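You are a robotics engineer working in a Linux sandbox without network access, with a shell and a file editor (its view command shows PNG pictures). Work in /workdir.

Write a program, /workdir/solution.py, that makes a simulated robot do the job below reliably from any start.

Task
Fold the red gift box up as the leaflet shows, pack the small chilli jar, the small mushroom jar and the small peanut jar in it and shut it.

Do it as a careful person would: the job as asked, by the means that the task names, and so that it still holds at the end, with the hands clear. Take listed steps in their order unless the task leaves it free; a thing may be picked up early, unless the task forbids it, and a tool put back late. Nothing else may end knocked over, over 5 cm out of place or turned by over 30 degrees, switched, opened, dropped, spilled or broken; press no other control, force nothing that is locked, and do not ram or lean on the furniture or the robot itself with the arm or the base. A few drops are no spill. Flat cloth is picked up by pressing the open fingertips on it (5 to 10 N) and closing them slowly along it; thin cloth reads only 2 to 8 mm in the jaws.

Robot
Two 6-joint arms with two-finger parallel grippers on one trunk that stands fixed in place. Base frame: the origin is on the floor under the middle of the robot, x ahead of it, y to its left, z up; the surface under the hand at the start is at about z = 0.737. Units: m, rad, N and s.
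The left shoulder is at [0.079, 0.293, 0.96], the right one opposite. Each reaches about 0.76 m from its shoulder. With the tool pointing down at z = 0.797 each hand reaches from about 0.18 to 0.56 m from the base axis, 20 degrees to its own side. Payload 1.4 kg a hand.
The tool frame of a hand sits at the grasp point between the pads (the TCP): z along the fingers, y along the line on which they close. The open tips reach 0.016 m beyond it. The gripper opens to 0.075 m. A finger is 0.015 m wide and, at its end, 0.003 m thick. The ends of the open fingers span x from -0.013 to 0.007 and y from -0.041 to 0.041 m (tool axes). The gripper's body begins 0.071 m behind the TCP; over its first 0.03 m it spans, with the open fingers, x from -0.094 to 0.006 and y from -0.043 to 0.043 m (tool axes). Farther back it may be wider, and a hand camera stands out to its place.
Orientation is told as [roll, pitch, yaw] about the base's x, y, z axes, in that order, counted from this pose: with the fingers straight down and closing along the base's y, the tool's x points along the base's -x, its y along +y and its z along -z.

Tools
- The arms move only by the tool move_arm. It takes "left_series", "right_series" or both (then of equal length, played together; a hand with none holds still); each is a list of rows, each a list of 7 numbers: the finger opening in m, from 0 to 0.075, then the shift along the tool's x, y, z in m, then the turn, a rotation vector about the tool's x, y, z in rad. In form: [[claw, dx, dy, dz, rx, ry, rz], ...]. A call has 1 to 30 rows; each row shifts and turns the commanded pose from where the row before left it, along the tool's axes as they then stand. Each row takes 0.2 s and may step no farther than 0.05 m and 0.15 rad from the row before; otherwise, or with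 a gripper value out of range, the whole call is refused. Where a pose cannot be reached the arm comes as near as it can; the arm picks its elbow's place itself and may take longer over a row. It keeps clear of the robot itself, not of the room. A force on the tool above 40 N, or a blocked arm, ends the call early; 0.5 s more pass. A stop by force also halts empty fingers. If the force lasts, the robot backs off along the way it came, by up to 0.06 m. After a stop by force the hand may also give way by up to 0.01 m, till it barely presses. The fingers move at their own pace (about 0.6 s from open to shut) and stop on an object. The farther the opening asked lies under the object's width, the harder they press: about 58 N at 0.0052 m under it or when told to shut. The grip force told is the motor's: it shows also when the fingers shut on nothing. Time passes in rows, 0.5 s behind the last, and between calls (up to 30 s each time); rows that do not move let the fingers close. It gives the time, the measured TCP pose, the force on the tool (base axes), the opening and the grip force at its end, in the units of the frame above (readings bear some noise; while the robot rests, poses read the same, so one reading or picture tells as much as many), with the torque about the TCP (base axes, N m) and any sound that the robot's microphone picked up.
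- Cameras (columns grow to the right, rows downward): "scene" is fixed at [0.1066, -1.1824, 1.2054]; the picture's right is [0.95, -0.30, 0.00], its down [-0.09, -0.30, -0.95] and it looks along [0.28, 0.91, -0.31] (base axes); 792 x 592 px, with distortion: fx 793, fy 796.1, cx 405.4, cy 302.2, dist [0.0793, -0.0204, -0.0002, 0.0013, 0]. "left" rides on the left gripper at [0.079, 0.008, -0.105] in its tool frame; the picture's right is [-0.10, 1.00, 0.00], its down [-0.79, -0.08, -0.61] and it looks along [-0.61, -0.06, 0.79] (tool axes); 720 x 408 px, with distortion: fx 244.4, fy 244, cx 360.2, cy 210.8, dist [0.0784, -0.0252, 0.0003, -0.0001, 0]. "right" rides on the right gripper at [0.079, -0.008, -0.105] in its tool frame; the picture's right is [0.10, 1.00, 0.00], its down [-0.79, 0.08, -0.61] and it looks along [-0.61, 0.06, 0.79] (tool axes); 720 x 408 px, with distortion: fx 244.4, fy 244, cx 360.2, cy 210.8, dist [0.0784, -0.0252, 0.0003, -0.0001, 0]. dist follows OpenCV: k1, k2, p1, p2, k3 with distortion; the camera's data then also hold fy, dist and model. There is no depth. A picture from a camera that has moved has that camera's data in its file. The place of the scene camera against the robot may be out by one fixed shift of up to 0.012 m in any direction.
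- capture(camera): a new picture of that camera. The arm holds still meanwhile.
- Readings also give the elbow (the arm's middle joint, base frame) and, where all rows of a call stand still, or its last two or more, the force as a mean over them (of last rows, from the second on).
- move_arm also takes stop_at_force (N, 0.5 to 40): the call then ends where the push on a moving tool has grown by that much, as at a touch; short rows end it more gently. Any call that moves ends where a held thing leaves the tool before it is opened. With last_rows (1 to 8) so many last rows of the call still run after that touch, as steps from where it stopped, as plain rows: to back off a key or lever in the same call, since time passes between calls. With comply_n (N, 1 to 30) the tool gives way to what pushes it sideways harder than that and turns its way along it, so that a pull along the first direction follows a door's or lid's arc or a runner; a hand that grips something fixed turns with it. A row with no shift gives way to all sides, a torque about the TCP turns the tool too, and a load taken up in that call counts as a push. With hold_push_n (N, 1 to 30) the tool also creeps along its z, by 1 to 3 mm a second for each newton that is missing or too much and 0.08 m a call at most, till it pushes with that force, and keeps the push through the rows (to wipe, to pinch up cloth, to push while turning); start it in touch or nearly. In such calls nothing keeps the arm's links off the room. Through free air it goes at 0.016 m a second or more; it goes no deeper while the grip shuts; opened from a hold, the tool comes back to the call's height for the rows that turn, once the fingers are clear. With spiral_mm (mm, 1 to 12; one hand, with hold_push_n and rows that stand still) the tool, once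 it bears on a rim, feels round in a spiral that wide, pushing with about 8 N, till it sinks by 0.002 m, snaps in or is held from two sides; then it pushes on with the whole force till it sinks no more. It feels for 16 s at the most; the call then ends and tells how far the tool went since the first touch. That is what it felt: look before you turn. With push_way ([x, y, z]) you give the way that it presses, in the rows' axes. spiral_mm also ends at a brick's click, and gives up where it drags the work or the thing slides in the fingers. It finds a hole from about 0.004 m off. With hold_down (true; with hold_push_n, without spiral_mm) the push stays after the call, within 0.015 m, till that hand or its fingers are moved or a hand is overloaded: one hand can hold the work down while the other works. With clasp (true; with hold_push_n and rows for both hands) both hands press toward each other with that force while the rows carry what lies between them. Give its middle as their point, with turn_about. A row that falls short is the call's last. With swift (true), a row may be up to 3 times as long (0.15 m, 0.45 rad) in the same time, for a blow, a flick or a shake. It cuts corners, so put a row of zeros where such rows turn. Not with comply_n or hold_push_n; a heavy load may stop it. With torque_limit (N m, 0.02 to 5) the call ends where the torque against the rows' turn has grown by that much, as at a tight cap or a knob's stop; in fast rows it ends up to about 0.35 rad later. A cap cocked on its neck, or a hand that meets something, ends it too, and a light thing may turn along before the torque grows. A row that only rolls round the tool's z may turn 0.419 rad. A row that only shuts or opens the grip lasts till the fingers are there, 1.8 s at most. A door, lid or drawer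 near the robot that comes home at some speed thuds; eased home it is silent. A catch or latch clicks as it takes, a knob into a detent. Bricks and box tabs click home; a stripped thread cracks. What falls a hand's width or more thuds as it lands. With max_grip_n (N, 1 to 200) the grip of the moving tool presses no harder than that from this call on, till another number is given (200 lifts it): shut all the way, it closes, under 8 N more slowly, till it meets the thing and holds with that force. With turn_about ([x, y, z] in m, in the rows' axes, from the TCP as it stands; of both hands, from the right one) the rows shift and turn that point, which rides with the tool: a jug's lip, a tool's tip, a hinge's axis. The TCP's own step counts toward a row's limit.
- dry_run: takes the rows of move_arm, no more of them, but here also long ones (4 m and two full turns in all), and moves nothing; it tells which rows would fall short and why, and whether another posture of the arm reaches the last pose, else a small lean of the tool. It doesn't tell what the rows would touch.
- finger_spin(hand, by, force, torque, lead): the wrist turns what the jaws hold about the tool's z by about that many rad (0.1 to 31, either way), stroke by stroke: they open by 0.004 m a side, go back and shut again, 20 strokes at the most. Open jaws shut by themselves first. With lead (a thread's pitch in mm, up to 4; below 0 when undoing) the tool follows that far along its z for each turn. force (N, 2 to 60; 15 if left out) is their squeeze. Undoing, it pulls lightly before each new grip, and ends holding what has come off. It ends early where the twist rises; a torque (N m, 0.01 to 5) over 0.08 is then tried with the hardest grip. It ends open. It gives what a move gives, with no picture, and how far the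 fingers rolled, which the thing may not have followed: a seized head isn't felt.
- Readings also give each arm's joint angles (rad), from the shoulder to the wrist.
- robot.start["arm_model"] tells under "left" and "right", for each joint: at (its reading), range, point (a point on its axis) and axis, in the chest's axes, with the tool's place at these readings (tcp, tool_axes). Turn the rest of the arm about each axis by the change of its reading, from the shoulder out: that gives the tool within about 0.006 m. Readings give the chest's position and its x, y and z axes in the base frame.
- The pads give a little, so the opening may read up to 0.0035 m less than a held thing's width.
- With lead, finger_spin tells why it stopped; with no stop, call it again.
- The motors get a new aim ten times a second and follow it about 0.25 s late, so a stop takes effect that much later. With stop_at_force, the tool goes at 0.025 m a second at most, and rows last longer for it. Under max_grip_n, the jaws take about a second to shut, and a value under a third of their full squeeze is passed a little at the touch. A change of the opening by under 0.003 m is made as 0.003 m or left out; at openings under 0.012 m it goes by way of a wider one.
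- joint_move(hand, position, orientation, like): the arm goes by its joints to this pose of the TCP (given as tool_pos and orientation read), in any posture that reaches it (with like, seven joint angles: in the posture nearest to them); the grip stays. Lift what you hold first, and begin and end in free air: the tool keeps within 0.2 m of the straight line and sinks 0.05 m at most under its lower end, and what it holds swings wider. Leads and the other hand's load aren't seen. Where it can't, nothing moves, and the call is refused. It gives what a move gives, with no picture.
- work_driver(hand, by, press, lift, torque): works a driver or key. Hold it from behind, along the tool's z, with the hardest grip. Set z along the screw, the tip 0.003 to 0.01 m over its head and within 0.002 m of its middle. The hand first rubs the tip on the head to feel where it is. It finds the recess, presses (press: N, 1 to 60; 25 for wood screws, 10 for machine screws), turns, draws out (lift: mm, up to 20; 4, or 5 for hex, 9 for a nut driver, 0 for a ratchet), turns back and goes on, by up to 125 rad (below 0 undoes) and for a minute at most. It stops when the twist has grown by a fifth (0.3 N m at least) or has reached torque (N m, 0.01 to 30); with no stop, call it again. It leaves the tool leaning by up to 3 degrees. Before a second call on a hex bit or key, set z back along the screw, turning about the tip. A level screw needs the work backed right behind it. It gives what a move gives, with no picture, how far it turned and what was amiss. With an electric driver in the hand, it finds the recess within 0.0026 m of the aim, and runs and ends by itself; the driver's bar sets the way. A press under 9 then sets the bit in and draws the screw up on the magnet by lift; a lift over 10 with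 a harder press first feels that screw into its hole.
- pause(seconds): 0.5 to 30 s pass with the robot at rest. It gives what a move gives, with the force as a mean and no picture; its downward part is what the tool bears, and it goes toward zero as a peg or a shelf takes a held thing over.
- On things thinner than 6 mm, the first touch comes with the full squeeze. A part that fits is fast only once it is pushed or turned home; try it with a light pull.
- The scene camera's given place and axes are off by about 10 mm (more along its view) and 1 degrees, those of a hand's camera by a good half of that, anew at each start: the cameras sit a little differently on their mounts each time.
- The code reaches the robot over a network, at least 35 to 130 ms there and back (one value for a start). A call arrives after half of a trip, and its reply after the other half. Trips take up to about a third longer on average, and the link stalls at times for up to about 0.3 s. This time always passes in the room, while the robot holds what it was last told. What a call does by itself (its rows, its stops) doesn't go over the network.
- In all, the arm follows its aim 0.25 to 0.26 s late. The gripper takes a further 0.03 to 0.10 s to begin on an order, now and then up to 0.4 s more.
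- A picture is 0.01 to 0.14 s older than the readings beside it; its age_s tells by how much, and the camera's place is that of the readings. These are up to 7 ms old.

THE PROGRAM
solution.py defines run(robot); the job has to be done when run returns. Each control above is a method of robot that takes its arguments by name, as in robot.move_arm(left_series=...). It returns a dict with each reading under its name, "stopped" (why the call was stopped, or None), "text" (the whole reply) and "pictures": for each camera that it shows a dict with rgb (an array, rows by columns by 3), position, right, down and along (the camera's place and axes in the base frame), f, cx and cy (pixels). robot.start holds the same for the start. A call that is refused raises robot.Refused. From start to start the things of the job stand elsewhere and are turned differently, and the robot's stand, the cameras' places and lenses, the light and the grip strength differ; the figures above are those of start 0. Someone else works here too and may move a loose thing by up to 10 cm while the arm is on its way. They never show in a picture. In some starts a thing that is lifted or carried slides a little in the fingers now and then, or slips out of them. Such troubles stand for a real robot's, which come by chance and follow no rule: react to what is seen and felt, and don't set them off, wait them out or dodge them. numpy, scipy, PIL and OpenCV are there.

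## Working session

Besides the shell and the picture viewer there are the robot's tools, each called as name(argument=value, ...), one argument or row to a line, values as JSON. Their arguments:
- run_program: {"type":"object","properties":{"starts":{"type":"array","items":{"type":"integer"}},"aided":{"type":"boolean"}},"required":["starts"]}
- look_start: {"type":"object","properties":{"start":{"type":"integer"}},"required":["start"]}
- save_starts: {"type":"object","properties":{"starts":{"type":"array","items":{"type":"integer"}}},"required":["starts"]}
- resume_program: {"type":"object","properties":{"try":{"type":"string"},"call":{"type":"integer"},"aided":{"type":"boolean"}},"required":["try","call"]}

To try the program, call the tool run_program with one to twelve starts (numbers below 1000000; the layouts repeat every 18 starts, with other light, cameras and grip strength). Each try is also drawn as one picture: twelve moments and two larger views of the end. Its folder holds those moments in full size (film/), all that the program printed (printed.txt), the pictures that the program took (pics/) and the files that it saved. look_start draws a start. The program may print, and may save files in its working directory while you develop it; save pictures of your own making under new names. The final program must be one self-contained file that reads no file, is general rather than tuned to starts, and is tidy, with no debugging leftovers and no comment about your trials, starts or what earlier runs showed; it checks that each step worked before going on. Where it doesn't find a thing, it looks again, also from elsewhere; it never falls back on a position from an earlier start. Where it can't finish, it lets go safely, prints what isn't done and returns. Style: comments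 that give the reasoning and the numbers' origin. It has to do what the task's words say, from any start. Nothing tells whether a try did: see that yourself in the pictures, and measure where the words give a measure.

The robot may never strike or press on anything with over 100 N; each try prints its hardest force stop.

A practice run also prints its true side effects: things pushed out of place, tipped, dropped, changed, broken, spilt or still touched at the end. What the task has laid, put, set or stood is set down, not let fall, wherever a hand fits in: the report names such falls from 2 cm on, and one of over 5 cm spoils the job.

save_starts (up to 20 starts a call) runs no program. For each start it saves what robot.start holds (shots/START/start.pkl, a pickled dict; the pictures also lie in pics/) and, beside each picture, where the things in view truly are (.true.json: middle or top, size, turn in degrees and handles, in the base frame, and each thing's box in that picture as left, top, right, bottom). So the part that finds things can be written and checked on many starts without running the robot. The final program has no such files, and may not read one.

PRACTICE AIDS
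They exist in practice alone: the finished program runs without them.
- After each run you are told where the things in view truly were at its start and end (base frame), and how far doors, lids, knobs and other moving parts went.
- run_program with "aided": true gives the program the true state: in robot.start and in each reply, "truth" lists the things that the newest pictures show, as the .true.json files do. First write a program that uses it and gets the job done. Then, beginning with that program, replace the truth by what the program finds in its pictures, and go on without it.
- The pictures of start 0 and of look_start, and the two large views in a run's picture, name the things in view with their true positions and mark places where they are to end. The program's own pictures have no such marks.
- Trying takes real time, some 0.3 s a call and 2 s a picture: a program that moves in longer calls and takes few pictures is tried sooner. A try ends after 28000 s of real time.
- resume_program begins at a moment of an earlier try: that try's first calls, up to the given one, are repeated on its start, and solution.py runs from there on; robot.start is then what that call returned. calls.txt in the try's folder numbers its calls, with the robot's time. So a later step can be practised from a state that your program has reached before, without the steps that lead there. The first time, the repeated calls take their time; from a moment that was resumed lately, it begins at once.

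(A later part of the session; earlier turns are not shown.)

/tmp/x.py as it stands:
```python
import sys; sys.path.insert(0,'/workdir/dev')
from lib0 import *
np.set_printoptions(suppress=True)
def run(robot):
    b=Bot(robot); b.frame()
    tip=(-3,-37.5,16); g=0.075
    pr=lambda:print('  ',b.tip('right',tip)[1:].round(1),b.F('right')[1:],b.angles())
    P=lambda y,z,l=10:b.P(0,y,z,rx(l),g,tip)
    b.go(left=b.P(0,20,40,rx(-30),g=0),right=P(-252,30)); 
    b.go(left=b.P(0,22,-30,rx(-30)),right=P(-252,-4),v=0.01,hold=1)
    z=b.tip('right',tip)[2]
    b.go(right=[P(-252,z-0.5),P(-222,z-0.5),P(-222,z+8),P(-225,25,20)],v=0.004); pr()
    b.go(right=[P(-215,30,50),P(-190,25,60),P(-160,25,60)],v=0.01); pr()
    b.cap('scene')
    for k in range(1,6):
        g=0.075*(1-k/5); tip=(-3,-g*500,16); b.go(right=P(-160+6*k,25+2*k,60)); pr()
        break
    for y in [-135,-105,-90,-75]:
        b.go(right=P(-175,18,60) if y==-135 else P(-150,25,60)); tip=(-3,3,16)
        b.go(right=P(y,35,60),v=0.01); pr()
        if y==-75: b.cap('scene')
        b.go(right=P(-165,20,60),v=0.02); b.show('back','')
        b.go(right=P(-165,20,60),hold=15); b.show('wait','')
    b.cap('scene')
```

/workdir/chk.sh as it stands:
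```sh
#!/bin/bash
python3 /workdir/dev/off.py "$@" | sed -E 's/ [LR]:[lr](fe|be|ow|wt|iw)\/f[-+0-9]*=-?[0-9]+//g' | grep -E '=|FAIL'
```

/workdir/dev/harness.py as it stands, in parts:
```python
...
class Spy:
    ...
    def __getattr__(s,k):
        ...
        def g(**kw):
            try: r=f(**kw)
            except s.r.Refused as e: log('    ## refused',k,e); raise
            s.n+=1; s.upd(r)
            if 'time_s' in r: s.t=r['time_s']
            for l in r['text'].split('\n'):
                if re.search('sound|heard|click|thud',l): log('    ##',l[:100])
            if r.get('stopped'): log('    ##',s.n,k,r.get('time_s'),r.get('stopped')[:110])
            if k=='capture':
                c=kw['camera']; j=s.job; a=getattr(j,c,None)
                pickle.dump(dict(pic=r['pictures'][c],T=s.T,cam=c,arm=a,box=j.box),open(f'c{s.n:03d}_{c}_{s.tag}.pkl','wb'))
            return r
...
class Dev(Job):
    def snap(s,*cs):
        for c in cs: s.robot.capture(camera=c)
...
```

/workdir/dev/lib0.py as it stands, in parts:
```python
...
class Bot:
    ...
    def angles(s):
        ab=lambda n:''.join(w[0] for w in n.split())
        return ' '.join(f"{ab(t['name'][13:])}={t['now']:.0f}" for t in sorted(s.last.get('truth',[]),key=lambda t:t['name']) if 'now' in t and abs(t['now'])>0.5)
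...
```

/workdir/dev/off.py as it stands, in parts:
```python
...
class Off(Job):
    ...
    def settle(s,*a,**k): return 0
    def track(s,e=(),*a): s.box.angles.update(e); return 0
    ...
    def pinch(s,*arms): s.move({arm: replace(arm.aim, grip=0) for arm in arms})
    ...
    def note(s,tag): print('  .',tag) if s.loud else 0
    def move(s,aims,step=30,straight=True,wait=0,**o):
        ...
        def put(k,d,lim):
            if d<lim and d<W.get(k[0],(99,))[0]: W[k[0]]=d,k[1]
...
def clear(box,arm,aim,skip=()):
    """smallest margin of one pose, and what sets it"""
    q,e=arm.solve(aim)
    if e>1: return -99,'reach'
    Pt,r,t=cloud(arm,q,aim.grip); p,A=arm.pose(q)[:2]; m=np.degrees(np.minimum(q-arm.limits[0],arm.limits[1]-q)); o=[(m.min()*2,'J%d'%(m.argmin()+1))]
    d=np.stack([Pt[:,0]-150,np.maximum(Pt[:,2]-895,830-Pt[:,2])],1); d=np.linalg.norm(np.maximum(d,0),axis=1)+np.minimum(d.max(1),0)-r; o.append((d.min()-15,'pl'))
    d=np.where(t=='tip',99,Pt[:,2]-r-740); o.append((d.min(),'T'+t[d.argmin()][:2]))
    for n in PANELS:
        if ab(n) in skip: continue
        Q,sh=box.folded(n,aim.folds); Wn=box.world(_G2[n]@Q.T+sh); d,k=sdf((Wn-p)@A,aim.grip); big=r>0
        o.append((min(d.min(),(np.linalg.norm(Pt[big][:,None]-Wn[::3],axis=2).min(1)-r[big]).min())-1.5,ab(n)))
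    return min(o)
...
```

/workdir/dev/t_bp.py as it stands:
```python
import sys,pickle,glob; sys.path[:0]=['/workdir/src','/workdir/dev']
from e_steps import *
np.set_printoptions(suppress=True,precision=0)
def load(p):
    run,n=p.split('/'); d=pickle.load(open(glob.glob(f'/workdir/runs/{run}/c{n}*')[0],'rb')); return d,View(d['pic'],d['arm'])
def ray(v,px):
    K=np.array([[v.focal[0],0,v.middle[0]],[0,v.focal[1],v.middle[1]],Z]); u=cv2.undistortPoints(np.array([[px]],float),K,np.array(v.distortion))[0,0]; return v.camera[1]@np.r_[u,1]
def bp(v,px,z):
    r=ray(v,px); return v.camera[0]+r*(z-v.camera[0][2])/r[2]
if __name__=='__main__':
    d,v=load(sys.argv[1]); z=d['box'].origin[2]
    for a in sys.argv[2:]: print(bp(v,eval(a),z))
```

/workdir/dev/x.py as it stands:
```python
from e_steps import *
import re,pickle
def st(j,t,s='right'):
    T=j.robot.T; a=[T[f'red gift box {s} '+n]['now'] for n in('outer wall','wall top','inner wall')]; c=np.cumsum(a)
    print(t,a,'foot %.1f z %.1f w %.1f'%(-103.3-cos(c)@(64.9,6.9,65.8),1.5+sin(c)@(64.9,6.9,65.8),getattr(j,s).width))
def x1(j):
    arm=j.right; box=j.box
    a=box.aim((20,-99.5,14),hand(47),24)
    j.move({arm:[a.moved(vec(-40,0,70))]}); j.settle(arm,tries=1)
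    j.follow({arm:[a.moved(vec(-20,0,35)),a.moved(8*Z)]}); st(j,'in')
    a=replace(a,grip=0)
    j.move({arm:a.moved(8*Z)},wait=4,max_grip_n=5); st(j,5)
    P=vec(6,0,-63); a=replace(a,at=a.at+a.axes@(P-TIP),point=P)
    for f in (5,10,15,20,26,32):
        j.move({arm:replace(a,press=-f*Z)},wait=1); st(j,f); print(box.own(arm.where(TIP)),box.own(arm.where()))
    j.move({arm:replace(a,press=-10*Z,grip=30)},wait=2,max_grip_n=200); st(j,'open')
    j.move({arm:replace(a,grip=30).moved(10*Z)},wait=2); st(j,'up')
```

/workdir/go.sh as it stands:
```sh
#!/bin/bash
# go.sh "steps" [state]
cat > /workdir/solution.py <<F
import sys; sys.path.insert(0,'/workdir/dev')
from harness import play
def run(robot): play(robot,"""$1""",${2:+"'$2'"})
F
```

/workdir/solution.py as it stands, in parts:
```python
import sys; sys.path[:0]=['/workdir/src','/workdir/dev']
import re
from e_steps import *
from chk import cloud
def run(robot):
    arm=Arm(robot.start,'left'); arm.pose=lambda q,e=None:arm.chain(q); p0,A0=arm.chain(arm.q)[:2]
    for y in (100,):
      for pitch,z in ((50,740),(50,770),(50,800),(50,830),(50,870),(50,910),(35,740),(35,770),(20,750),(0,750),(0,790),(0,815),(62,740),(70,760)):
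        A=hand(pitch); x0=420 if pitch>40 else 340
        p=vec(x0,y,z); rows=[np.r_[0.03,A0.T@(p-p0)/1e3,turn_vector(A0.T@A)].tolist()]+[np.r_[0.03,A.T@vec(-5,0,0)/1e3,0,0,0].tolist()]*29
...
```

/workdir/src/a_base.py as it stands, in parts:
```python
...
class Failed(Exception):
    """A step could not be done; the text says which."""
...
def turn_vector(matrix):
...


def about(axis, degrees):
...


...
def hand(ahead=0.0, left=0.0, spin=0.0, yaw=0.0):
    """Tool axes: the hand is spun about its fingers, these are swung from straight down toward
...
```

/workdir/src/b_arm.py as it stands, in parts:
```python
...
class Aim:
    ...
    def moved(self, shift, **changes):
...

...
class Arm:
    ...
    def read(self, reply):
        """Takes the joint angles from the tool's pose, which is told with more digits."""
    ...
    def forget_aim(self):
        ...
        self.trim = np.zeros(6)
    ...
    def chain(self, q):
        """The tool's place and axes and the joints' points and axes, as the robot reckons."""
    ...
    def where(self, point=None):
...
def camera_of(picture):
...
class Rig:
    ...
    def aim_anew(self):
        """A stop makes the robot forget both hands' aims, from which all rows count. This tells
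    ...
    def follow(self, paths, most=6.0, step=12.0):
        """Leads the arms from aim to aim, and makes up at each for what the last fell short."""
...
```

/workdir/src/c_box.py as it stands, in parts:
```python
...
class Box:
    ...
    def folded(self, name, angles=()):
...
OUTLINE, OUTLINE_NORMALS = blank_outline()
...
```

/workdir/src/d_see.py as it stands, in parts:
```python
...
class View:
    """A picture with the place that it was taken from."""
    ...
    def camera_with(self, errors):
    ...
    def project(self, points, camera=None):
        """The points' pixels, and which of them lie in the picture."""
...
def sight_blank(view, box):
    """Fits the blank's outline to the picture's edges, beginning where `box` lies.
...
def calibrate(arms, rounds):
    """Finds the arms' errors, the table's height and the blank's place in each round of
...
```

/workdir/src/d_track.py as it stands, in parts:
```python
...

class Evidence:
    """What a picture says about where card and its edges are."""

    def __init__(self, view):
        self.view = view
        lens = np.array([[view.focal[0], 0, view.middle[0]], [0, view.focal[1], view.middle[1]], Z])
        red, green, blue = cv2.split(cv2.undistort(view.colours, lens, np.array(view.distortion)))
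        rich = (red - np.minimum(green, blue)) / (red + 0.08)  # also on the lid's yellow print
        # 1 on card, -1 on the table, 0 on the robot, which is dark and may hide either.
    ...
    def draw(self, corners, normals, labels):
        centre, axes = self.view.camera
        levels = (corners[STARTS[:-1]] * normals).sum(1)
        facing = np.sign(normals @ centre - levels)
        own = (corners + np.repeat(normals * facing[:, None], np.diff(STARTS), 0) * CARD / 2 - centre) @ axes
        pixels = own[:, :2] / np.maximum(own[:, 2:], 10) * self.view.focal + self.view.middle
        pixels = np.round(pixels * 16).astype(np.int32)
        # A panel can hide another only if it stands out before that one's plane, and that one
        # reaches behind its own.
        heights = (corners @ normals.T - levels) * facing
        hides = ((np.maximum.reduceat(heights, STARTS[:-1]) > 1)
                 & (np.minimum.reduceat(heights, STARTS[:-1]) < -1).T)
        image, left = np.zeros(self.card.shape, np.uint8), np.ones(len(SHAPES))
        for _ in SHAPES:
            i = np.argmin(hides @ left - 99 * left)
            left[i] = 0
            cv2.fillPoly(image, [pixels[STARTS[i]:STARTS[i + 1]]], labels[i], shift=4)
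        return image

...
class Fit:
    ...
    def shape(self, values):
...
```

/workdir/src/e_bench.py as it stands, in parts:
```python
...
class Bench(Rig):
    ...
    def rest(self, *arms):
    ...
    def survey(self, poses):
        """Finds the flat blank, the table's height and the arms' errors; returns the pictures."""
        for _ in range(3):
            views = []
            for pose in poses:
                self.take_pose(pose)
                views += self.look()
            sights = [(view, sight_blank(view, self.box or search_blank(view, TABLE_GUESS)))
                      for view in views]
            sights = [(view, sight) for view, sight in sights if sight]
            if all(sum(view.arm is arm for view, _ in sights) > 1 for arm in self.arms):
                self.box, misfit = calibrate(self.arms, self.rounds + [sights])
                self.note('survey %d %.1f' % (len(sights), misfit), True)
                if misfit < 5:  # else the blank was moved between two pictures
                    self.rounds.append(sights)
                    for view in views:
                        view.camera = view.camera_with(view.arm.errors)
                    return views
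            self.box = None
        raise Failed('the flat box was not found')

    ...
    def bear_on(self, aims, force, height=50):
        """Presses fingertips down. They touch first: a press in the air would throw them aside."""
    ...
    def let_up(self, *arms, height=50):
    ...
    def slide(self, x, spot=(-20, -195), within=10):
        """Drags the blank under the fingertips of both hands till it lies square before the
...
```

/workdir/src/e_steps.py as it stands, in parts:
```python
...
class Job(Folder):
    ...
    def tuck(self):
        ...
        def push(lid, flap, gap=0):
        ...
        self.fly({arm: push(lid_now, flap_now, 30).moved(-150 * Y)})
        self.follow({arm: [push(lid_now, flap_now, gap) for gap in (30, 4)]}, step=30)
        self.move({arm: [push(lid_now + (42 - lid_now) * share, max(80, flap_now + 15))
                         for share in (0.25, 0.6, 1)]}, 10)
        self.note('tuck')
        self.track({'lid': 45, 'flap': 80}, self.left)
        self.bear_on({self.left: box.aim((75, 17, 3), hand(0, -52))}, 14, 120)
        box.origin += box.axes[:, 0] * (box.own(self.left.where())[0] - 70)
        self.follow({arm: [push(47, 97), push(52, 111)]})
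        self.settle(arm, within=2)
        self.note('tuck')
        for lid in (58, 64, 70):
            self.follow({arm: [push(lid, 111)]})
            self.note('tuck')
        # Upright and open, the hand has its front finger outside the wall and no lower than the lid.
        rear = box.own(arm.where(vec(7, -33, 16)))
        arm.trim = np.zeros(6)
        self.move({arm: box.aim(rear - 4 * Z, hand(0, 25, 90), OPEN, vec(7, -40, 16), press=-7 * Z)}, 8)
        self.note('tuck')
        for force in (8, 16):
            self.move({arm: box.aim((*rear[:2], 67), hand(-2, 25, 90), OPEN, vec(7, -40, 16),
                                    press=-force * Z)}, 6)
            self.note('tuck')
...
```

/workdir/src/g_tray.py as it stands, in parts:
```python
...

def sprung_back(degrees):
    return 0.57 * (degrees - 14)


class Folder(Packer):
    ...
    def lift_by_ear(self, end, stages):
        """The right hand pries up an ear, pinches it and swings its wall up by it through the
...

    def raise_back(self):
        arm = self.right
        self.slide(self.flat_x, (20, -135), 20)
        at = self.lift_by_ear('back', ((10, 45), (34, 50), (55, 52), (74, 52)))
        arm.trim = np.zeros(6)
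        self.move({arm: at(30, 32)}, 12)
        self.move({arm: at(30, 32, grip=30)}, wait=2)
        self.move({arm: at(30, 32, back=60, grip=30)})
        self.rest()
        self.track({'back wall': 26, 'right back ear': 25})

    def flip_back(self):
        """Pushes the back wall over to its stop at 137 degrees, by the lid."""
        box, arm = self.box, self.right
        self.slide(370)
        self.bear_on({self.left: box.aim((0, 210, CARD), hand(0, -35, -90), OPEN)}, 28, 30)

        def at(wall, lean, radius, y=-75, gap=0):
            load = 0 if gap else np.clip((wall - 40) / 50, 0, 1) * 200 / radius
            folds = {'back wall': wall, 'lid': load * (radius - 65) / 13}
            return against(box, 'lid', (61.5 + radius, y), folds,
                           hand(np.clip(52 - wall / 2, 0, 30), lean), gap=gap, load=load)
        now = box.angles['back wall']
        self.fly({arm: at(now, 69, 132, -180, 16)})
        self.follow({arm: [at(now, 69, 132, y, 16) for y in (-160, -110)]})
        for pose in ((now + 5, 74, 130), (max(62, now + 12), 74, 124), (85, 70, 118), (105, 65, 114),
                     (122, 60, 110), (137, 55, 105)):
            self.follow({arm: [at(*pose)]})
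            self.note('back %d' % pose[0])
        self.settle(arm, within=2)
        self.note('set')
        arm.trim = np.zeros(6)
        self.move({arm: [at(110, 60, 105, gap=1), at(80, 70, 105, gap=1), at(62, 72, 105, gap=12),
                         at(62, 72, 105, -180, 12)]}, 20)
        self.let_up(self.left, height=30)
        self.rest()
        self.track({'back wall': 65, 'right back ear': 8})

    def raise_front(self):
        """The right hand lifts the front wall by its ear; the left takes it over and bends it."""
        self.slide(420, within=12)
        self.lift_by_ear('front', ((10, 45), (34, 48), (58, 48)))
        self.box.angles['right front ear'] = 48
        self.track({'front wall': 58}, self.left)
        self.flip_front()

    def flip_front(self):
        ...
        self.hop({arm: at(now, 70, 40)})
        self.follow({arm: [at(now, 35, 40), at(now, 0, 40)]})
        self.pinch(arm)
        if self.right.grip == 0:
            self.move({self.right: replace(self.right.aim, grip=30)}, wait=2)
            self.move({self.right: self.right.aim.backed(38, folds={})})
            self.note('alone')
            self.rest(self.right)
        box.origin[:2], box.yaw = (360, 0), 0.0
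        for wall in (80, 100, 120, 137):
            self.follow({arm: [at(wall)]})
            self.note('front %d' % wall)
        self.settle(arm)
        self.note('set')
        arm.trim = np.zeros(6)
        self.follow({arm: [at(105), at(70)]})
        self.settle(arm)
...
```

run_program(
  starts=[1],
  aided=true,
)

```text
start 1: the program ran to its end; ended at 2 s after 14 calls; force stops 0; side effects: none; picture: runs/082_start1/film.png
truly, at the start (base frame, m): red gift box middle [0.379, 0.052, 0.749], turned -111.0 degrees; small chilli jar middle [0.373, 0.349, 0.767], turned 21.0 degrees; red gift box inside top [0.383, 0.051, 0.751], turned -111.0 degrees; small mushroom jar middle [0.726, 0.118, 0.767], turned -60.0 degrees; small peanut jar middle [0.432, -0.334, 0.767], turned 82.0 degrees; red gift box right wall top middle [0.316, -0.108, 0.749], turned to 0.0 degrees (shut 90.0, open 0.0); red gift box right outer wall middle [0.329, -0.074, 0.749], turned to 0.0 degrees (shut 90.0, open 0.0); red gift box right inner wall middle [0.303, -0.14, 0.749], turned to 0.0 degrees (shut 90.0, open 0.0); red gift box front wall middle [0.292, 0.087, 0.749], turned to 0.0 degrees (shut 90.0, open 0.0); red gift box left front ear middle [0.34, 0.205, 0.749], turned to -0.0 degrees (shut 90.0, open 0.0); red gift box right front ear middle [0.246, -0.032, 0.749], turned to -0.0 degrees (shut 90.0, open 0.0); red gift box right back ear middle [0.419, -0.1, 0.749], turned to 0.0 degrees (shut 90.0, open 0.0); red gift box left outer wall middle [0.429, 0.179, 0.749], turned to 0.0 degrees (shut 90.0, open 0.0); red gift box left wall top middle [0.442, 0.212, 0.749], turned to 0.0 degrees (shut 90.0, open 0.0); red gift box left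 inner wall middle [0.455, 0.245, 0.749], turned to 0.0 degrees (shut 90.0, open 0.0); red gift box back wall middle [0.467, 0.018, 0.749], turned to -0.0 degrees (shut 90.0, open 0.0)
truly, at the end (base frame, m): red gift box middle [0.379, 0.052, 0.749], turned -111.0 degrees; small chilli jar middle [0.373, 0.349, 0.767], turned 21.0 degrees; red gift box inside top [0.383, 0.051, 0.751], turned -111.0 degrees; small mushroom jar middle [0.726, 0.118, 0.767], turned -60.0 degrees; small peanut jar middle [0.432, -0.334, 0.767], turned 82.0 degrees; red gift box right wall top middle [0.316, -0.108, 0.749], turned to 0.0 degrees (shut 90.0, open 0.0); red gift box right outer wall middle [0.329, -0.074, 0.749], turned to 0.0 degrees (shut 90.0, open 0.0); red gift box right inner wall middle [0.303, -0.14, 0.749], turned to 0.0 degrees (shut 90.0, open 0.0); red gift box front wall middle [0.292, 0.087, 0.749], turned to 0.0 degrees (shut 90.0, open 0.0); red gift box left front ear middle [0.34, 0.205, 0.749], turned to -0.0 degrees (shut 90.0, open 0.0); red gift box right front ear middle [0.246, -0.032, 0.749], turned to -0.0 degrees (shut 90.0, open 0.0); red gift box right back ear middle [0.419, -0.1, 0.749], turned to 0.0 degrees (shut 90.0, open 0.0); red gift box left outer wall middle [0.429, 0.179, 0.749], turned to 0.0 degrees (shut 90.0, open 0.0); red gift box left wall top middle [0.442, 0.212, 0.749], turned to 0.0 degrees (shut 90.0, open 0.0); red gift box left inner wall middle [0.455, 0.245, 0.749], turned to 0.0 degrees (shut 90.0, open 0.0); red gift box back wall middle [0.467, 0.018, 0.749], turned to -0.0 degrees (shut 90.0, open 0.0)
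truly, parts that move: red gift box right wall top turns from 90 (shut) to 0 (open) degrees: 0 at the start, 0 to 0 on the way, 0 at the end; red gift box right outer wall turns from 90 (shut) to 0 (open) degrees: 0 at the start, 0 to 0 on the way, 0 at the end; red gift box right inner wall turns from 90 (shut) to 0 (open) degrees: 0 at the start, 0 to 0 on the way, 0 at the end; red gift box front wall turns from 90 (shut) to 0 (open) degrees: 0 at the start, 0 to 0 on the way, 0 at the end; red gift box left front ear turns from 90 (shut) to 0 (open) degrees: -0 at the start, -0 to -0 on the way, -0 at the end; red gift box right front ear turns from 90 (shut) to 0 (open) degrees: -0 at the start, -0 to -0 on the way, -0 at the end; red gift box right back ear turns from 90 (shut) to 0 (open) degrees: 0 at the start, 0 to 0 on the way, 0 at the end; red gift box left outer wall turns from 90 (shut) to 0 (open) degrees: 0 at the start, 0 to 0 on the way, 0 at the end
50 740 280.0  meet the robot's body cam [119.  81. 757.] wrist -10.0
50 770 315.0  meet the robot's body cam [154.  81. 787.] wrist 31.0
50 800 320.0  meet the robot's body cam [159.  81. 817.] wrist 49.0
50 830 320.0  meet the robot's body cam [160. 119. 847.] wrist 69.0
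50 870 ok
50 910 ok
35 740 310.0  meet the robot's body cam [155.  81. 776.] wrist 62.0
35 770 315.0  meet the robot's body cam [160.  81. 806.] wrist 77.0
20 750 295.0  meet the robot's body cam [155.  81. 825.] wrist 97.0
0 750 250.0  meet the robot's body cam [144. 119. 868.] wrist 111.0
0 790 ok
0 815 ok
62 740 320.0  meet the robot's body cam [159. 119. 723.] wrist -17.0
70 760 370.0  meet the robot's body cam [213.  81. 721.] wrist 1.0
```

```bash
cd /workdir && sed -i 's/830-P/780-P/g' dev/off.py dev/chk.py && cd dev && sed -i "s/    d=np.where(t=='tip',99,Pt\[:,2\]-r-740); o.append/    o.append(((leaf(Pt)-r).min(),'LF')); d=np.where(t=='tip',99,Pt[:,2]-r-740); o.append/" off.py && python3 - <<'E'
from off import *
for X0 in (345,):
  j=Off(X0,{}); box=j.box; box.angles['right back ear']=27
  for px in (180,200):
   for yaw in (0,8,16):
    o=[]
    for wall,wing in ((28,10),(28,18),(60,12),(90,0),(115,-10),(137,-10),(137,-18)):
        folds={'back wall':wall,'right lid wing':wing,'lid':5*(wall>80),'right back ear':27*(wall<120)}
        own,shift=box.folded('right lid wing',folds)
        aim=box.aim(own@vec(px,-112,1.5)+shift,own@hand(0,90,0,yaw),0,TIP,folds=folds)
        c=clear(box,j.right,aim,('rlw','l','rbe')); o.append(f'{wall}/{wing}:{c[0]:.0f}{c[1]}')
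    print(X0,px,yaw,*o)
E
```

```text
345 180 0 28/10:14LF 28/18:31riw 60/12:20Tca 90/0:-99reach 115/-10:-99reach 137/-10:-99reach 137/-18:-99reach
345 180 8 28/10:-25LF 28/18:1LF 60/12:27J5 90/0:13J5 115/-10:-99reach 137/-10:-99reach 137/-18:-99reach
345 180 16 28/10:-99reach 28/18:-24LF 60/12:37J5 90/0:30J5 115/-10:26J6 137/-10:25J3 137/-18:-99reach
345 200 0 28/10:-1LF 28/18:21LF 60/12:23J5 90/0:-99reach 115/-10:-99reach 137/-10:-99reach 137/-18:-99reach
345 200 8 28/10:-40LF 28/18:-14LF 60/12:27J5 90/0:13J5 115/-10:-99reach 137/-10:-99reach 137/-18:-99reach
345 200 16 28/10:-99reach 28/18:-39LF 60/12:32f 90/0:30J5 115/-10:27J6 137/-10:17J3 137/-18:-99reach
```

```bash
cd /workdir/dev && python3 - <<'E'
from off import *
for X0 in (300,320,340):
  j=Off(X0,{}); box=j.box; box.angles['right back ear']=27
  for px in (175,):
   for yaw in (10,14,20):
    o=[]
    for wall,wing in ((30,14),(30,20),(38,14),(90,0),(120,0),(137,4),(137,-4),(137,-10)):
        folds={'back wall':wall,'right lid wing':wing,'lid':5*(wall>80),'right back ear':27*(wall<120)}
        own,shift=box.folded('right lid wing',folds)
        aim=box.aim(own@vec(px,-112,1.5)+shift,own@hand(0,90,0,yaw),0,TIP,folds=folds)
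        c=clear(box,j.right,aim,('rlw','l','rbe')); o.append(f'{wall}/{wing}:{c[0]:.0f}{c[1]}')
    print(X0,px,yaw,*o)
E
```

```text
300 175 10 30/14:30J5 30/20:41J5 38/14:31J5 90/0:18J5 120/0:16pl 137/4:-99reach 137/-4:-24pl 137/-10:8pl
300 175 14 30/14:26LF 30/20:43bw 38/14:35J5 90/0:26J5 120/0:14J3 137/4:-99reach 137/-4:-99reach 137/-10:3pl
300 175 20 30/14:12LF 30/20:28LF 38/14:42LF 90/0:39J5 120/0:10J3 137/4:-99reach 137/-4:-99reach 137/-10:-99reach
320 175 10 30/14:17LF 30/20:37LF 38/14:31J5 90/0:17J5 120/0:21Tca 137/4:-99reach 137/-4:-8pl 137/-10:7J6
320 175 14 30/14:6LF 30/20:24LF 38/14:35LF 90/0:26J5 120/0:23J3 137/4:-99reach 137/-4:-16pl 137/-10:18J3
320 175 20 30/14:-8LF 30/20:8LF 38/14:22LF 90/0:39J5 120/0:20J3 137/4:-99reach 137/-4:-99reach 137/-10:8J3
340 175 10 30/14:-3LF 30/20:16LF 38/14:26LF 90/0:17J5 120/0:21Tca 137/4:-99reach 137/-4:11pl 137/-10:3J6
340 175 14 30/14:-15LF 30/20:3LF 38/14:15LF 90/0:26J5 120/0:30Tca 137/4:-99reach 137/-4:1pl 137/-10:22J6
340 175 20 30/14:-28LF 30/20:-13LF 38/14:1LF 90/0:38J5 120/0:29J3 137/4:-99reach 137/-4:-8pl 137/-10:18J3
```

```bash
cd /workdir/dev && cat > t_sv.py <<'E'
from t_bp import *
import d_see
run=sys.argv[1]; d=pickle.load(open(f'../runs/{run}/{sys.argv[2]}.pkl','rb')); arms=dict(left=d['left'],right=d['right']); S=[]; ims=[]
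for f in sorted(glob.glob(f'../runs/{run}/c*.pkl')):
    n=int(f.split('/')[-1][1:4])
    if int(sys.argv[3])<=n<=int(sys.argv[4]):
        c=pickle.load(open(f,'rb')); a=arms[c['cam']]; a.q=c['arm'].q; v=View(c['pic'],a); s=sight_blank(v,c['box'])
        if s: S.append((v,s)); v.n=n
box,m=calibrate(list(arms.values()),d['rounds']+[S]); print(m)
for v,(c,ax,w) in S:
    p,fr=v.camera_with(v.arm.errors); e=np.r_[c-box.own(p),turn_vector(ax@fr.T@box.axes)]; print(v.n,v.arm.name,(e*[1,1,1,1e3,1e3,1e3]),np.abs(w@e).max().round(1))
    im=v.rgb.copy()
    for q in v.project(OUTLINE,(c,ax))[0]: cv2.circle(im,tuple(np.round(q).astype(int)),1,(0,255,0))
    ims.append((np.abs(w@e).max(),v.n,im))
cv2.imwrite('../out/a.png',np.hstack([i[2] for i in sorted(ims)[-2:]])[...,::-1])
E
python3 t_sv.py 081_start10 s29 69 83
```

```text
7.60793890038247
70 left [ 1.  1. -1.  1. -3.  3.] 1.8
71 right [ 0. -1.  0.  0. -2. -3.] 1.6
73 left [ 2.  1. -0. -1.  0.  0.] 2.2
74 right [ 1. -0.  0.  1.  2.  0.] 1.4
76 left [-4.  0.  1.  0.  3. -4.] 7.6
77 right [ 1. -0. -0. -0.  2.  1.] 0.9
79 left [ 0. -1.  0.  2.  2. -1.] 2.1
80 right [-0.  1. -1. -1.  1. -0.] 1.6
82 left [ 1.  0. -1.  1. -4.  1.] 1.9
83 right [-0. -0. -1.  1. -3.  1.] 1.2
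```

View /workdir/out/a.png

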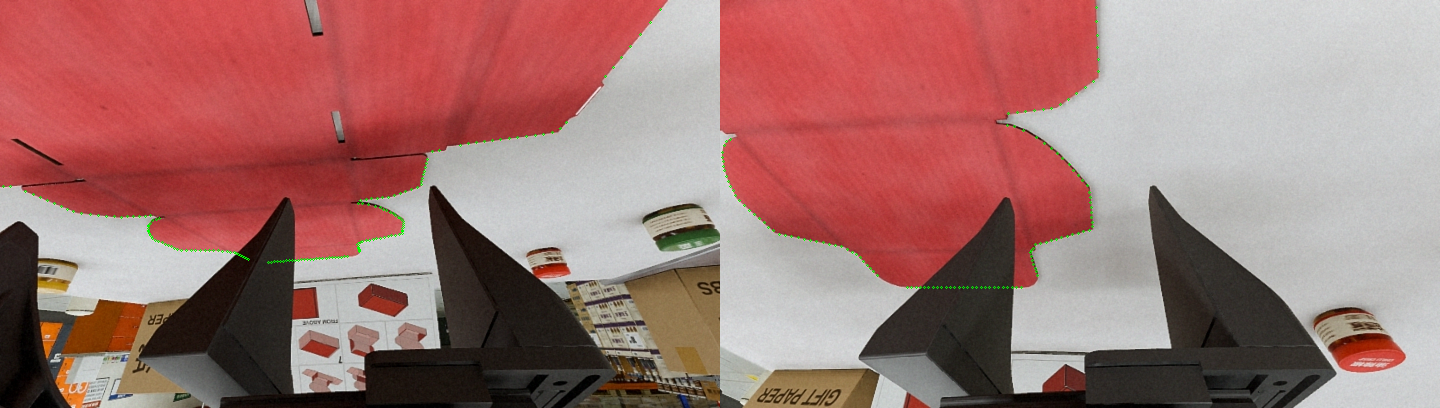

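```bash
cd /workdir/dev && python3 - <<'E'
from t_bp import *
np.set_printoptions(precision=1)
for n in ('073','076','077','091','106'):
    d,v=load('081_start10/'+n); a=d['arm']; print(n,np.degrees(a.q),np.degrees(np.minimum(a.q-a.limits[0],a.limits[1]-a.q)),np.degrees(a.told-a.q))
    p,A=a.chain(a.motors)[:2]; c,ax=camera_of(d['pic']); print('   moved',c-(p+A@a.mount[0]),d['pic'].get('age_s'))
E
python3 t_sh.py 081_start10/033; cat t_sh.py | head -20
```

```text
073 [ 38.9  14.4 128.3  11.4 104.9  37.6] [134.1 102.4  46.7  76.6  73.1  80.4] [ 0.4  0.2 -0.2 -0.2  0.5  0.6]
   moved [-0.4 -0.3  0.1] 0.04
076 [17.6 51.3 69.9 51.3 85.6 19.3] [155.4  66.7  67.9  36.7  83.6  98.7] [-0.2  0.8 -1.2  0.6 -0.4 -0.4]
   moved [-0.5 -0.3  0.3] 0.042
077 [16.2 54.7 64.8 57.6 87.  13.7] [156.8  63.3  62.8  30.4  85.  104.3] [ 0.1  0.7 -1.1  0.7 -0.4 -0. ]
   moved [ 0.3 -0.3  0.3] 0.026
091 [17.7 51.8 68.7 51.6 85.7 19.5] [155.3  66.2  66.7  36.4  83.7  98.5] [-0.3  0.   0.2  0.3 -0.3 -0.2]
   moved [-0.5 -0.3  0.1] 0.047
106 [17.5 51.4 69.  52.  85.6 19.3] [155.5  66.6  67.   36.   83.6  98.7] [-0.1  0.5 -0.2  0.1 -0.3 -0.1]
   moved [-0.  -0.3  0.4] 0.023
081_10/033 0.21 13,5
from t_trk import *
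import d_track
ims=[]
for a in sys.argv[1:]:
    if '=' in a: exec(a,vars(d_track))
for f in files(*[a for a in sys.argv[1:] if '=' not in a]):
    d=load(f); b=deepcopy(d['box']); q=fit_box(d['views'],b,d['loose']); t=d['true']
    print(d['name'],'%.2f'%q,t and fm((b.origin-t.origin)[:2]),*[f"{ab(n)}={b.angles[n]:.0f}/{t and t.angles[n]}" for n in PANELS if b.angles[n] and n not in b.locked])
    for v in d['views']:
        p=v.project(solid(b)[0])[0]; c=np.clip((p.min(0)+p.max(0))/2,(150,125),(570,283)).astype(int)*2
        ims.append(overlay(v,b,z=2)[c[1]-250:c[1]+250,c[0]-300:c[0]+300])
common.sheet(ims,'/workdir/out/a.png',cols=3)
```

View /workdir/out/a.png

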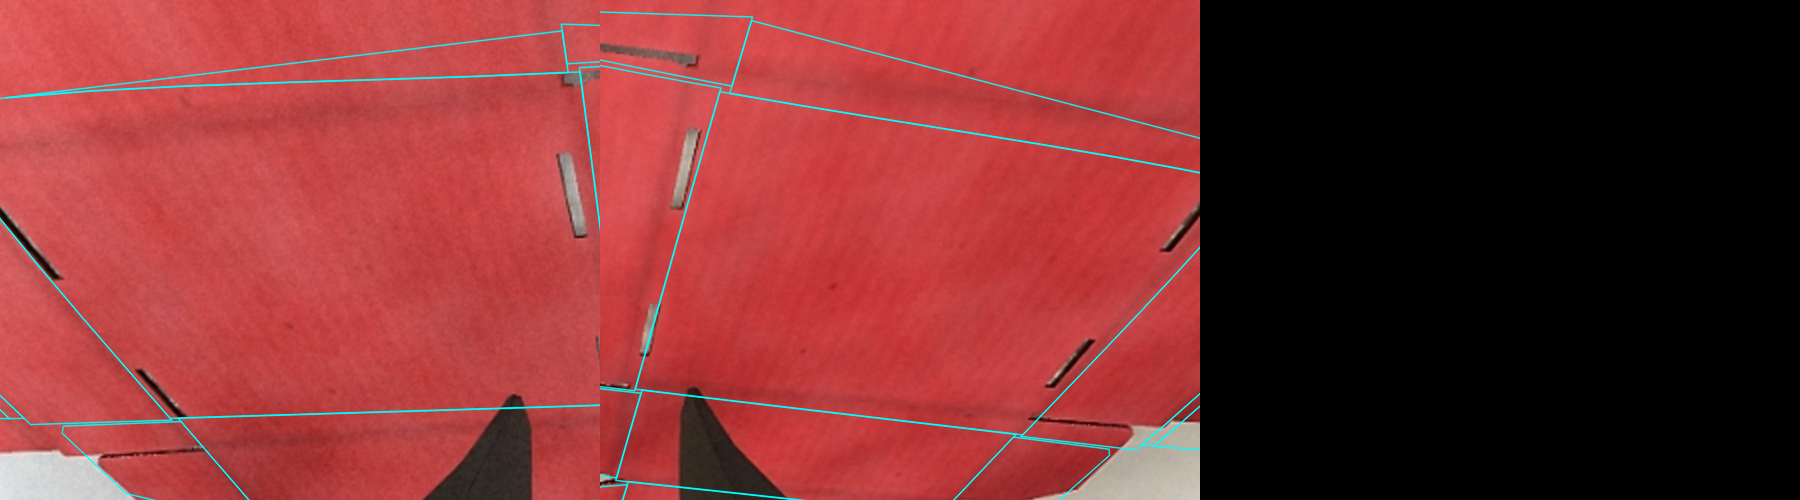

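```bash
cd /workdir && grep jars runs/081_start3/log.txt | grep -v == ; python3 - <<'E'
def sub(p,a,b,end=None):
    s=open(p).read(); assert a in s,a
    if end: a=s[s.index(a):s.index(end,s.index(a))]
    open(p,'w').write(s.replace(a,b,1))
open('dev/ed.py','w').write('''def sub(p,a,b,end=None):
    p='/workdir/src/'+p+'.py' if '/' not in p else p
    s=open(p).read(); assert a in s,a
    if end: a=s[s.index(a):s.index(end,s.index(a)+1)] if end!='$' else s[s.index(a):]
    open(p,'w').write(s.replace(a,b,1))
''')
import sys; sys.path.insert(0,'dev')
from ed import sub
sub('d_track',"        pixels = own[:, :2] / np.maximum(own[:, 2:], 10)","","        # A panel can hide")
sub('d_track',"""            cv2.fillPoly(image, [pixels[STARTS[i]:STARTS[i + 1]]], labels[i], shift=4)
""","""            shape = in_front(own[STARTS[i]:STARTS[i + 1]])
            if len(shape):
                pixels = shape[:, :2] / shape[:, 2:] * self.view.focal + self.view.middle
                cv2.fillPoly(image, [np.round(pixels * 16).astype(np.int32)], labels[i], shift=4)
""")
sub('d_track',"class Evidence:",'''def in_front(shape, depth=10):
    """The part of a polygon, given in a camera's axes, that lies before that camera."""
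    if shape[:, 2].min() > depth:
        return shape
    kept = []
    for a, b in zip(shape, np.roll(shape, -1, 0)):
        if a[2] > depth:
            kept.append(a)
        if (a[2] > depth) != (b[2] > depth):
            kept.append(a + (b - a) * (depth - a[2]) / (b[2] - a[2]))
    return np.array(kept)


class Evidence:''')
sub('e_bench',"misfit < 5:","misfit < 12:")
sub('g_tray',"    def raise_back(self):",'''    def raise_back(self):
        """Lifts the back wall with the lid, and draws the blank to where it is bent further."""
        box, arm = self.box, self.right
        self.slide(self.flat_x, (20, -135), 20)
        at = self.lift_by_ear('back', ((10, 45), (34, 50), (55, 52), (76, 52)))
        arm.trim = np.zeros(6)
        self.move({arm: at(34, 34)}, 12)
        box.origin[:2] = LID_X, 0
        self.follow({arm: [at(34, 34)]}, 2, 8)
        self.move({arm: at(32, 32)})
        self.move({arm: at(32, 32, grip=30)}, wait=2)
        self.move({arm: at(32, 32, back=60, grip=30)})
        self.rest()
        self.track({'back wall': 32, 'right back ear': 26})

    def flip_back(self):
        """Bends the back wall well over by the lid's wing. The left hand holds the blank by its
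        side wall, since the lid sweeps over all the rest."""
        box, arm = self.box, self.right
        self.slide(LID_X, within=12)
        self.bear_on({self.left: box.aim((0, 200, CARD), hand(0, -35, -90), OPEN)}, 28, 30)

        def at(wall, back=0, grip=0, load=0.0):
            # The wing is tilted, no more than it springs back from, to keep the wrist up.
            folds = {'back wall': wall, 'lid': 4 * load,
                     'right lid wing': np.interp(wall, (35, 90, 125), (15, 0, -6))}
            own, shift = box.folded('right lid wing', folds)
            return box.aim(own @ vec(180, -114, 1.5) + shift, own @ hand(0, 90, 0, 14), grip,
                           TIP + back * Z, load * own[:, 2], folds=folds)
        now = box.angles['back wall']
        self.fly({arm: at(now, 65, 50).moved(30 * Z)})
        self.follow({arm: [at(now, 50, 50), at(now, 0, 50)]})
        self.pinch(arm)
        for wall in (70, 100, 126):
            self.follow({arm: [at(wall, load=1.7)]})
            self.note('back %d' % wall)
        self.settle(arm, within=2)
        self.note('set')
        arm.trim = np.zeros(6)
        self.move({arm: [at(105, load=1), at(85, load=0.5), at(64)]}, 20)
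        self.move({arm: at(64, 0, 40)}, wait=2)
        self.move({arm: at(64, 65, 40)})
        self.let_up(self.left, height=30)
        self.rest()
        self.track({'back wall': 62, 'right back ear': 20})

''',"    def raise_front(self):")
sub('g_tray',"def sprung_back",'''# Where the box's middle is put. At LID_X the hand that bends the lid keeps clear of the leaflet on
# one side and of the robot's stand on the other; at TRAY_X the hands get at all four walls.
LID_X, TRAY_X = 320, 385


def sprung_back''')
sub('g_tray',"(360, 0), 0.0","(TRAY_X, 0), 0.0")
sub('e_steps',"        self.follow({arm: [push(47, 97), push(52, 111)]})",'''        for lid, flap in ((47, 97), (51, 112), (56, 115), (61, 115), (66, 114), (70, 112)):
            self.move({arm: push(lid, flap)}, 12)
            miss = self.settle(arm, within=4, most=10)
            self.note('tuck')
        if miss > 15:
            raise Failed('the flap did not go in')
''',"        # Upright and open")
E
./chk.sh "raise_back flip_back raise_front fold_ears(R) fold_ears(L) set(bw=44,fw=61) right_side left_side crease_wings squeeze_wing(L) squeeze_wing(R) crease_flap tuck" X=272 far=4 > out/chk.txt; grep -E '^(raise_back|flip_back)' out/chk.txt; grep -E 'LEAF|plat|FAIL|:J|arms|cmd' out/chk.txt | grep -Ev '^(raise_back|flip_back)'| cut -c1-160
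```

```text
jars c(463,379)e(1,0) m(477,288)e(3,0) p(280,-356)e(-1,-1)
jars c(391,427)e(2,2) m(538,336)e(2,1)
raise_back:95 {'bw': 34, 'rbe': 34} R:plat/cam=23
flip_back:119 {'bw': 32, 'l': 0, 'rlw': 15} R:J/4=3 R:LEAF/j5=11
flip_back:120 {'bw': 32, 'l': 0, 'rlw': 15} R:LEAF/j5=4
flip_back:120 {'bw': 32, 'l': 0, 'rlw': 15} R:LEAF/j5=5
flip_back:121 {'bw': 32, 'l': 0, 'rlw': 15} R:LEAF/j5=12
lift_by_ear:72  L:bw/f+3=-1 L:plat/fin=21
lift_by_ear:83 {'bw': 76, 'rbe': 52} R:plat/cam=18
roll_side:288 {'low': 90, 'lwt': 94, 'liw': 64} arms/j5/j5=43
crease_wings:22 {'llw': 98, 'rlw': 98} arms/j5/j5=42 cmd/j5/j5=42
```

```bash
cd /workdir && python3 - <<'E'
import sys; sys.path.insert(0,'dev')
from ed import sub
sub('g_tray',"(15, 0, -6))}","(15, 0, -6)) + back / 10}")
sub('g_tray',"LID_X, TRAY_X = 320","LID_X, TRAY_X = 316")
sub('dev/harness.py',"            if 'time_s' in r: s.t=r['time_s']","            if 'time_s' in r: s.t=r['time_s']\n            if 'left_grip_force' in r: s.last=r")
E
cp dev/x.py old/x_ctx7.py; cat > dev/x.py <<'E'
from e_steps import *
import pickle
def xs(j):
    j.box=pickle.load(open('/workdir/runs/081_start10/t415.pkl','rb'))['got']; st=j.robot.start
    print({k:st[k] for k in st if 'force' in k or 'torque' in k or 'width' in k})
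    for a in j.arms: a.read(st); a.grip=0; a.forget_aim()
    j.aim_anew(); L=j.left
    j.move({L:Aim(L.where(PALM),L.aim.axes,0,PALM,press=-16*Z)}); j.heard=''
def pr(j,force,roll=0,pitch=47,grip=0,x=-35,**o):
    if 'click' in j.heard: return
    a=j.right; j.move({a:j.box.aim((x,-99.8,65),about(X,roll)@hand(pitch),grip,PALM,press=-force*Z)},wait=3,**o); r=j.robot.last
    j.note(f"X {force} {roll} {pitch} {grip} {o} w{a.width:.1f} g{r['right_grip_force']} {r['right_contact_force']} "+' '.join(str(j.robot.T['red gift box right '+n]['now']) for n in('outer wall','wall top','inner wall'))+j.heard)
def xa(j):
    pr(j,23); j.snap('right'); pr(j,23,max_grip_n=2); pr(j,31); pr(j,10,max_grip_n=200); pr(j,23,max_grip_n=6); pr(j,23,roll=7); pr(j,23,roll=-7); pr(j,5,grip=14); pr(j,23,grip=14); pr(j,8,max_grip_n=6); pr(j,23)
E
./go.sh "loud('X') xs xa" 081_start10/s369.pkl; tail -5 runs/081_start10/calls.txt | cut -c1-200
```

```text
432 577.5 s move_arm
433 578.6 s move_arm
434 579.8 s move_arm
435 580.8 s move_arm
436 580.8 s capture
```

resume_program(
  try="081_start10",
  call=434,
  aided=true,
)

```text
start 10: the program ran to its end; ended at 587 s after 8 calls; force stops 0; side effects: giftbox left front ear is still touched; giftbox left back ear is still touched; giftbox right side is still touched; giftbox right inner is still touched; giftbox right roll is still touched; picture: runs/083_start10/film.png
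truly, at the start (base frame, m): red gift box middle [0.465, 0.118, 0.746], turned -120.0 degrees; small chilli jar middle [0.67, 0.375, 0.764], turned -90.0 degrees; red gift box inside top [0.469, 0.115, 0.747], turned -120.0 degrees; small mushroom jar middle [0.54, 0.442, 0.764], turned -132.0 degrees; small peanut jar middle [0.468, -0.259, 0.764], turned -10.0 degrees; red gift box right inner wall middle [0.36, -0.061, 0.746], turned to 0.0 degrees (shut 90.0, open 0.0); red gift box right wall top middle [0.378, -0.031, 0.746], turned to 0.0 degrees (shut 90.0, open 0.0); red gift box right front ear middle [0.321, 0.055, 0.746], turned to -0.0 degrees (shut 90.0, open 0.0); red gift box right outer wall middle [0.397, 0.0, 0.746], turned to 0.0 degrees (shut 90.0, open 0.0); red gift box right back ear middle [0.481, -0.039, 0.746], turned to 0.0 degrees (shut 90.0, open 0.0); red gift box front wall middle [0.385, 0.165, 0.746], turned to 0.0 degrees (shut 90.0, open 0.0); red gift box right lid wing middle [0.568, -0.078, 0.746], turned to 0.0 degrees (shut 90.0, open 0.0); red gift box back wall middle [0.547, 0.07, 0.746], turned to -0.0 degrees (shut 90.0, open 0.0); red gift box left front ear middle [0.45, 0.274, 0.746], turned to -0.0 degrees (shut 90.0, open 0.0); red gift box lid middle [0.626, 0.023, 0.746], turned to -0.0 degrees (shut 90.0, open 0.0); red gift box left outer wall middle [0.534, 0.235, 0.746], turned to 0.0 degrees (shut 90.0, open 0.0)
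truly, at the end (base frame, m): red gift box middle [0.38, -0.003, 0.747], turned -91.0 degrees; small chilli jar middle [0.67, 0.375, 0.764], turned -90.0 degrees; red gift box inside top [0.384, -0.003, 0.748], turned -91.0 degrees; small mushroom jar middle [0.54, 0.442, 0.764], turned -132.0 degrees; small peanut jar middle [0.552, -0.344, 0.764], turned -21.0 degrees; red gift box right outer wall middle [0.379, -0.107, 0.779], turned to 89.9 degrees (shut 90.0, open 0.0); red gift box right inner wall middle [0.379, -0.1, 0.781], turned to 103.4 degrees (shut 90.0, open 0.0); red gift box left back ear middle [0.419, 0.096, 0.781], turned to 89.6 degrees (shut 90.0, open 0.0); red gift box right back ear middle [0.416, -0.104, 0.781], turned to 89.6 degrees (shut 90.0, open 0.0); red gift box right wall top middle [0.378, -0.103, 0.812], turned to 76.8 degrees (shut 90.0, open 0.0); red gift box right front ear middle [0.341, -0.103, 0.78], turned to 89.6 degrees (shut 90.0, open 0.0); red gift box left front ear middle [0.344, 0.098, 0.78], turned to 88.9 degrees (shut 90.0, open 0.0); red gift box left inner wall middle [0.383, 0.204, 0.748], turned to 0.2 degrees (shut 90.0, open 0.0); red gift box back wall middle [0.445, -0.004, 0.78], turned to 83.5 degrees (shut 90.0, open 0.0); red gift box left lid wing middle [0.456, 0.112, 0.872], turned to 0.0 degrees (shut 90.0, open 0.0); red gift box right lid wing middle [0.451, -0.12, 0.873], turned to 4.7 degrees (shut 90.0, open 0.0)
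truly, parts that move: red gift box right inner wall turns from 90 (shut) to 0 (open) degrees: 0 at the start, 0 to 109.1 on the way, 103.4 at the end; red gift box right wall top turns from 90 (shut) to 0 (open) degrees: 0 at the start, -0.6 to 87.4 on the way, 76.8 at the end; red gift box right front ear turns from 90 (shut) to 0 (open) degrees: -0 at the start, -2.9 to 171.9 on the way, 89.6 at the end; red gift box right outer wall turns from 90 (shut) to 0 (open) degrees: 0 at the start, -7 to 90.4 on the way, 89.9 at the end; red gift box right back ear turns from 90 (shut) to 0 (open) degrees: 0 at the start, 0 to 172 on the way, 89.6 at the end; red gift box front wall turns from 90 (shut) to 0 (open) degrees: 0 at the start, 0 to 137.1 on the way, 86.6 at the end; red gift box right lid wing turns from 90 (shut) to 0 (open) degrees: 0 at the start, -4 to 7.7 on the way, 4.7 at the end; red gift box back wall turns from 90 (shut) to 0 (open) degrees: -0 at the start, -0 to 130.1 on the way, 83.5 at the end
{'left_contact_force': [0.6, -0.2, 18.1], 'left_torque': [0.19, 1.21, 0.19], 'left_gripper_width': 0.002, 'left_grip_force': 52.9, 'right_contact_force': [-1.8, 1.3, 26.1], 'right_torque': [-0.01, 2.02, -0.27], 'right_gripper_width': 0.0089, 'right_grip_force': 22.2}
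373 X 23 0 47 0 {} w8.9 g23.0 [-0.8, -0.1, 27.4] 89.9 75.7 104.6 Re(-7,-0,1)F(3,0,-26) rwt=76 riw=105
375 X 23 0 47 0 {'max_grip_n': 2} w8.9 g22.5 [-1.3, 0.4, 27.5] 89.9 76.3 104.0 Re(-7,-0,1)F(3,0,-26)
Failed("a move ended early: right hand out of reach, approached as far as the arm can: row 1 (row 1: the arm would meet the robot's body; short by 0.018 m and 0.07 rad)") [('xa', 14), ('pr', 11), ('move', 247), ('play', 279)]
376 fail Le(1,-1,-1)F(-1,1,-14) Re(-5,1,2)F(3,-0,-34) rwt=77 riw=104
```

```bash
cd /workdir && cat >> dev/x.py <<'E'
def xb(j):
    pr(j,12); pr(j,12,grip=14,max_grip_n=200); j.heard=''; pr(j,18,grip=14); j.heard=''; pr(j,24,grip=14); j.heard=''; pr(j,15)
E
./go.sh "loud('X') xs xb" 081_start10/s369.pkl
```

```text
(no output)
```

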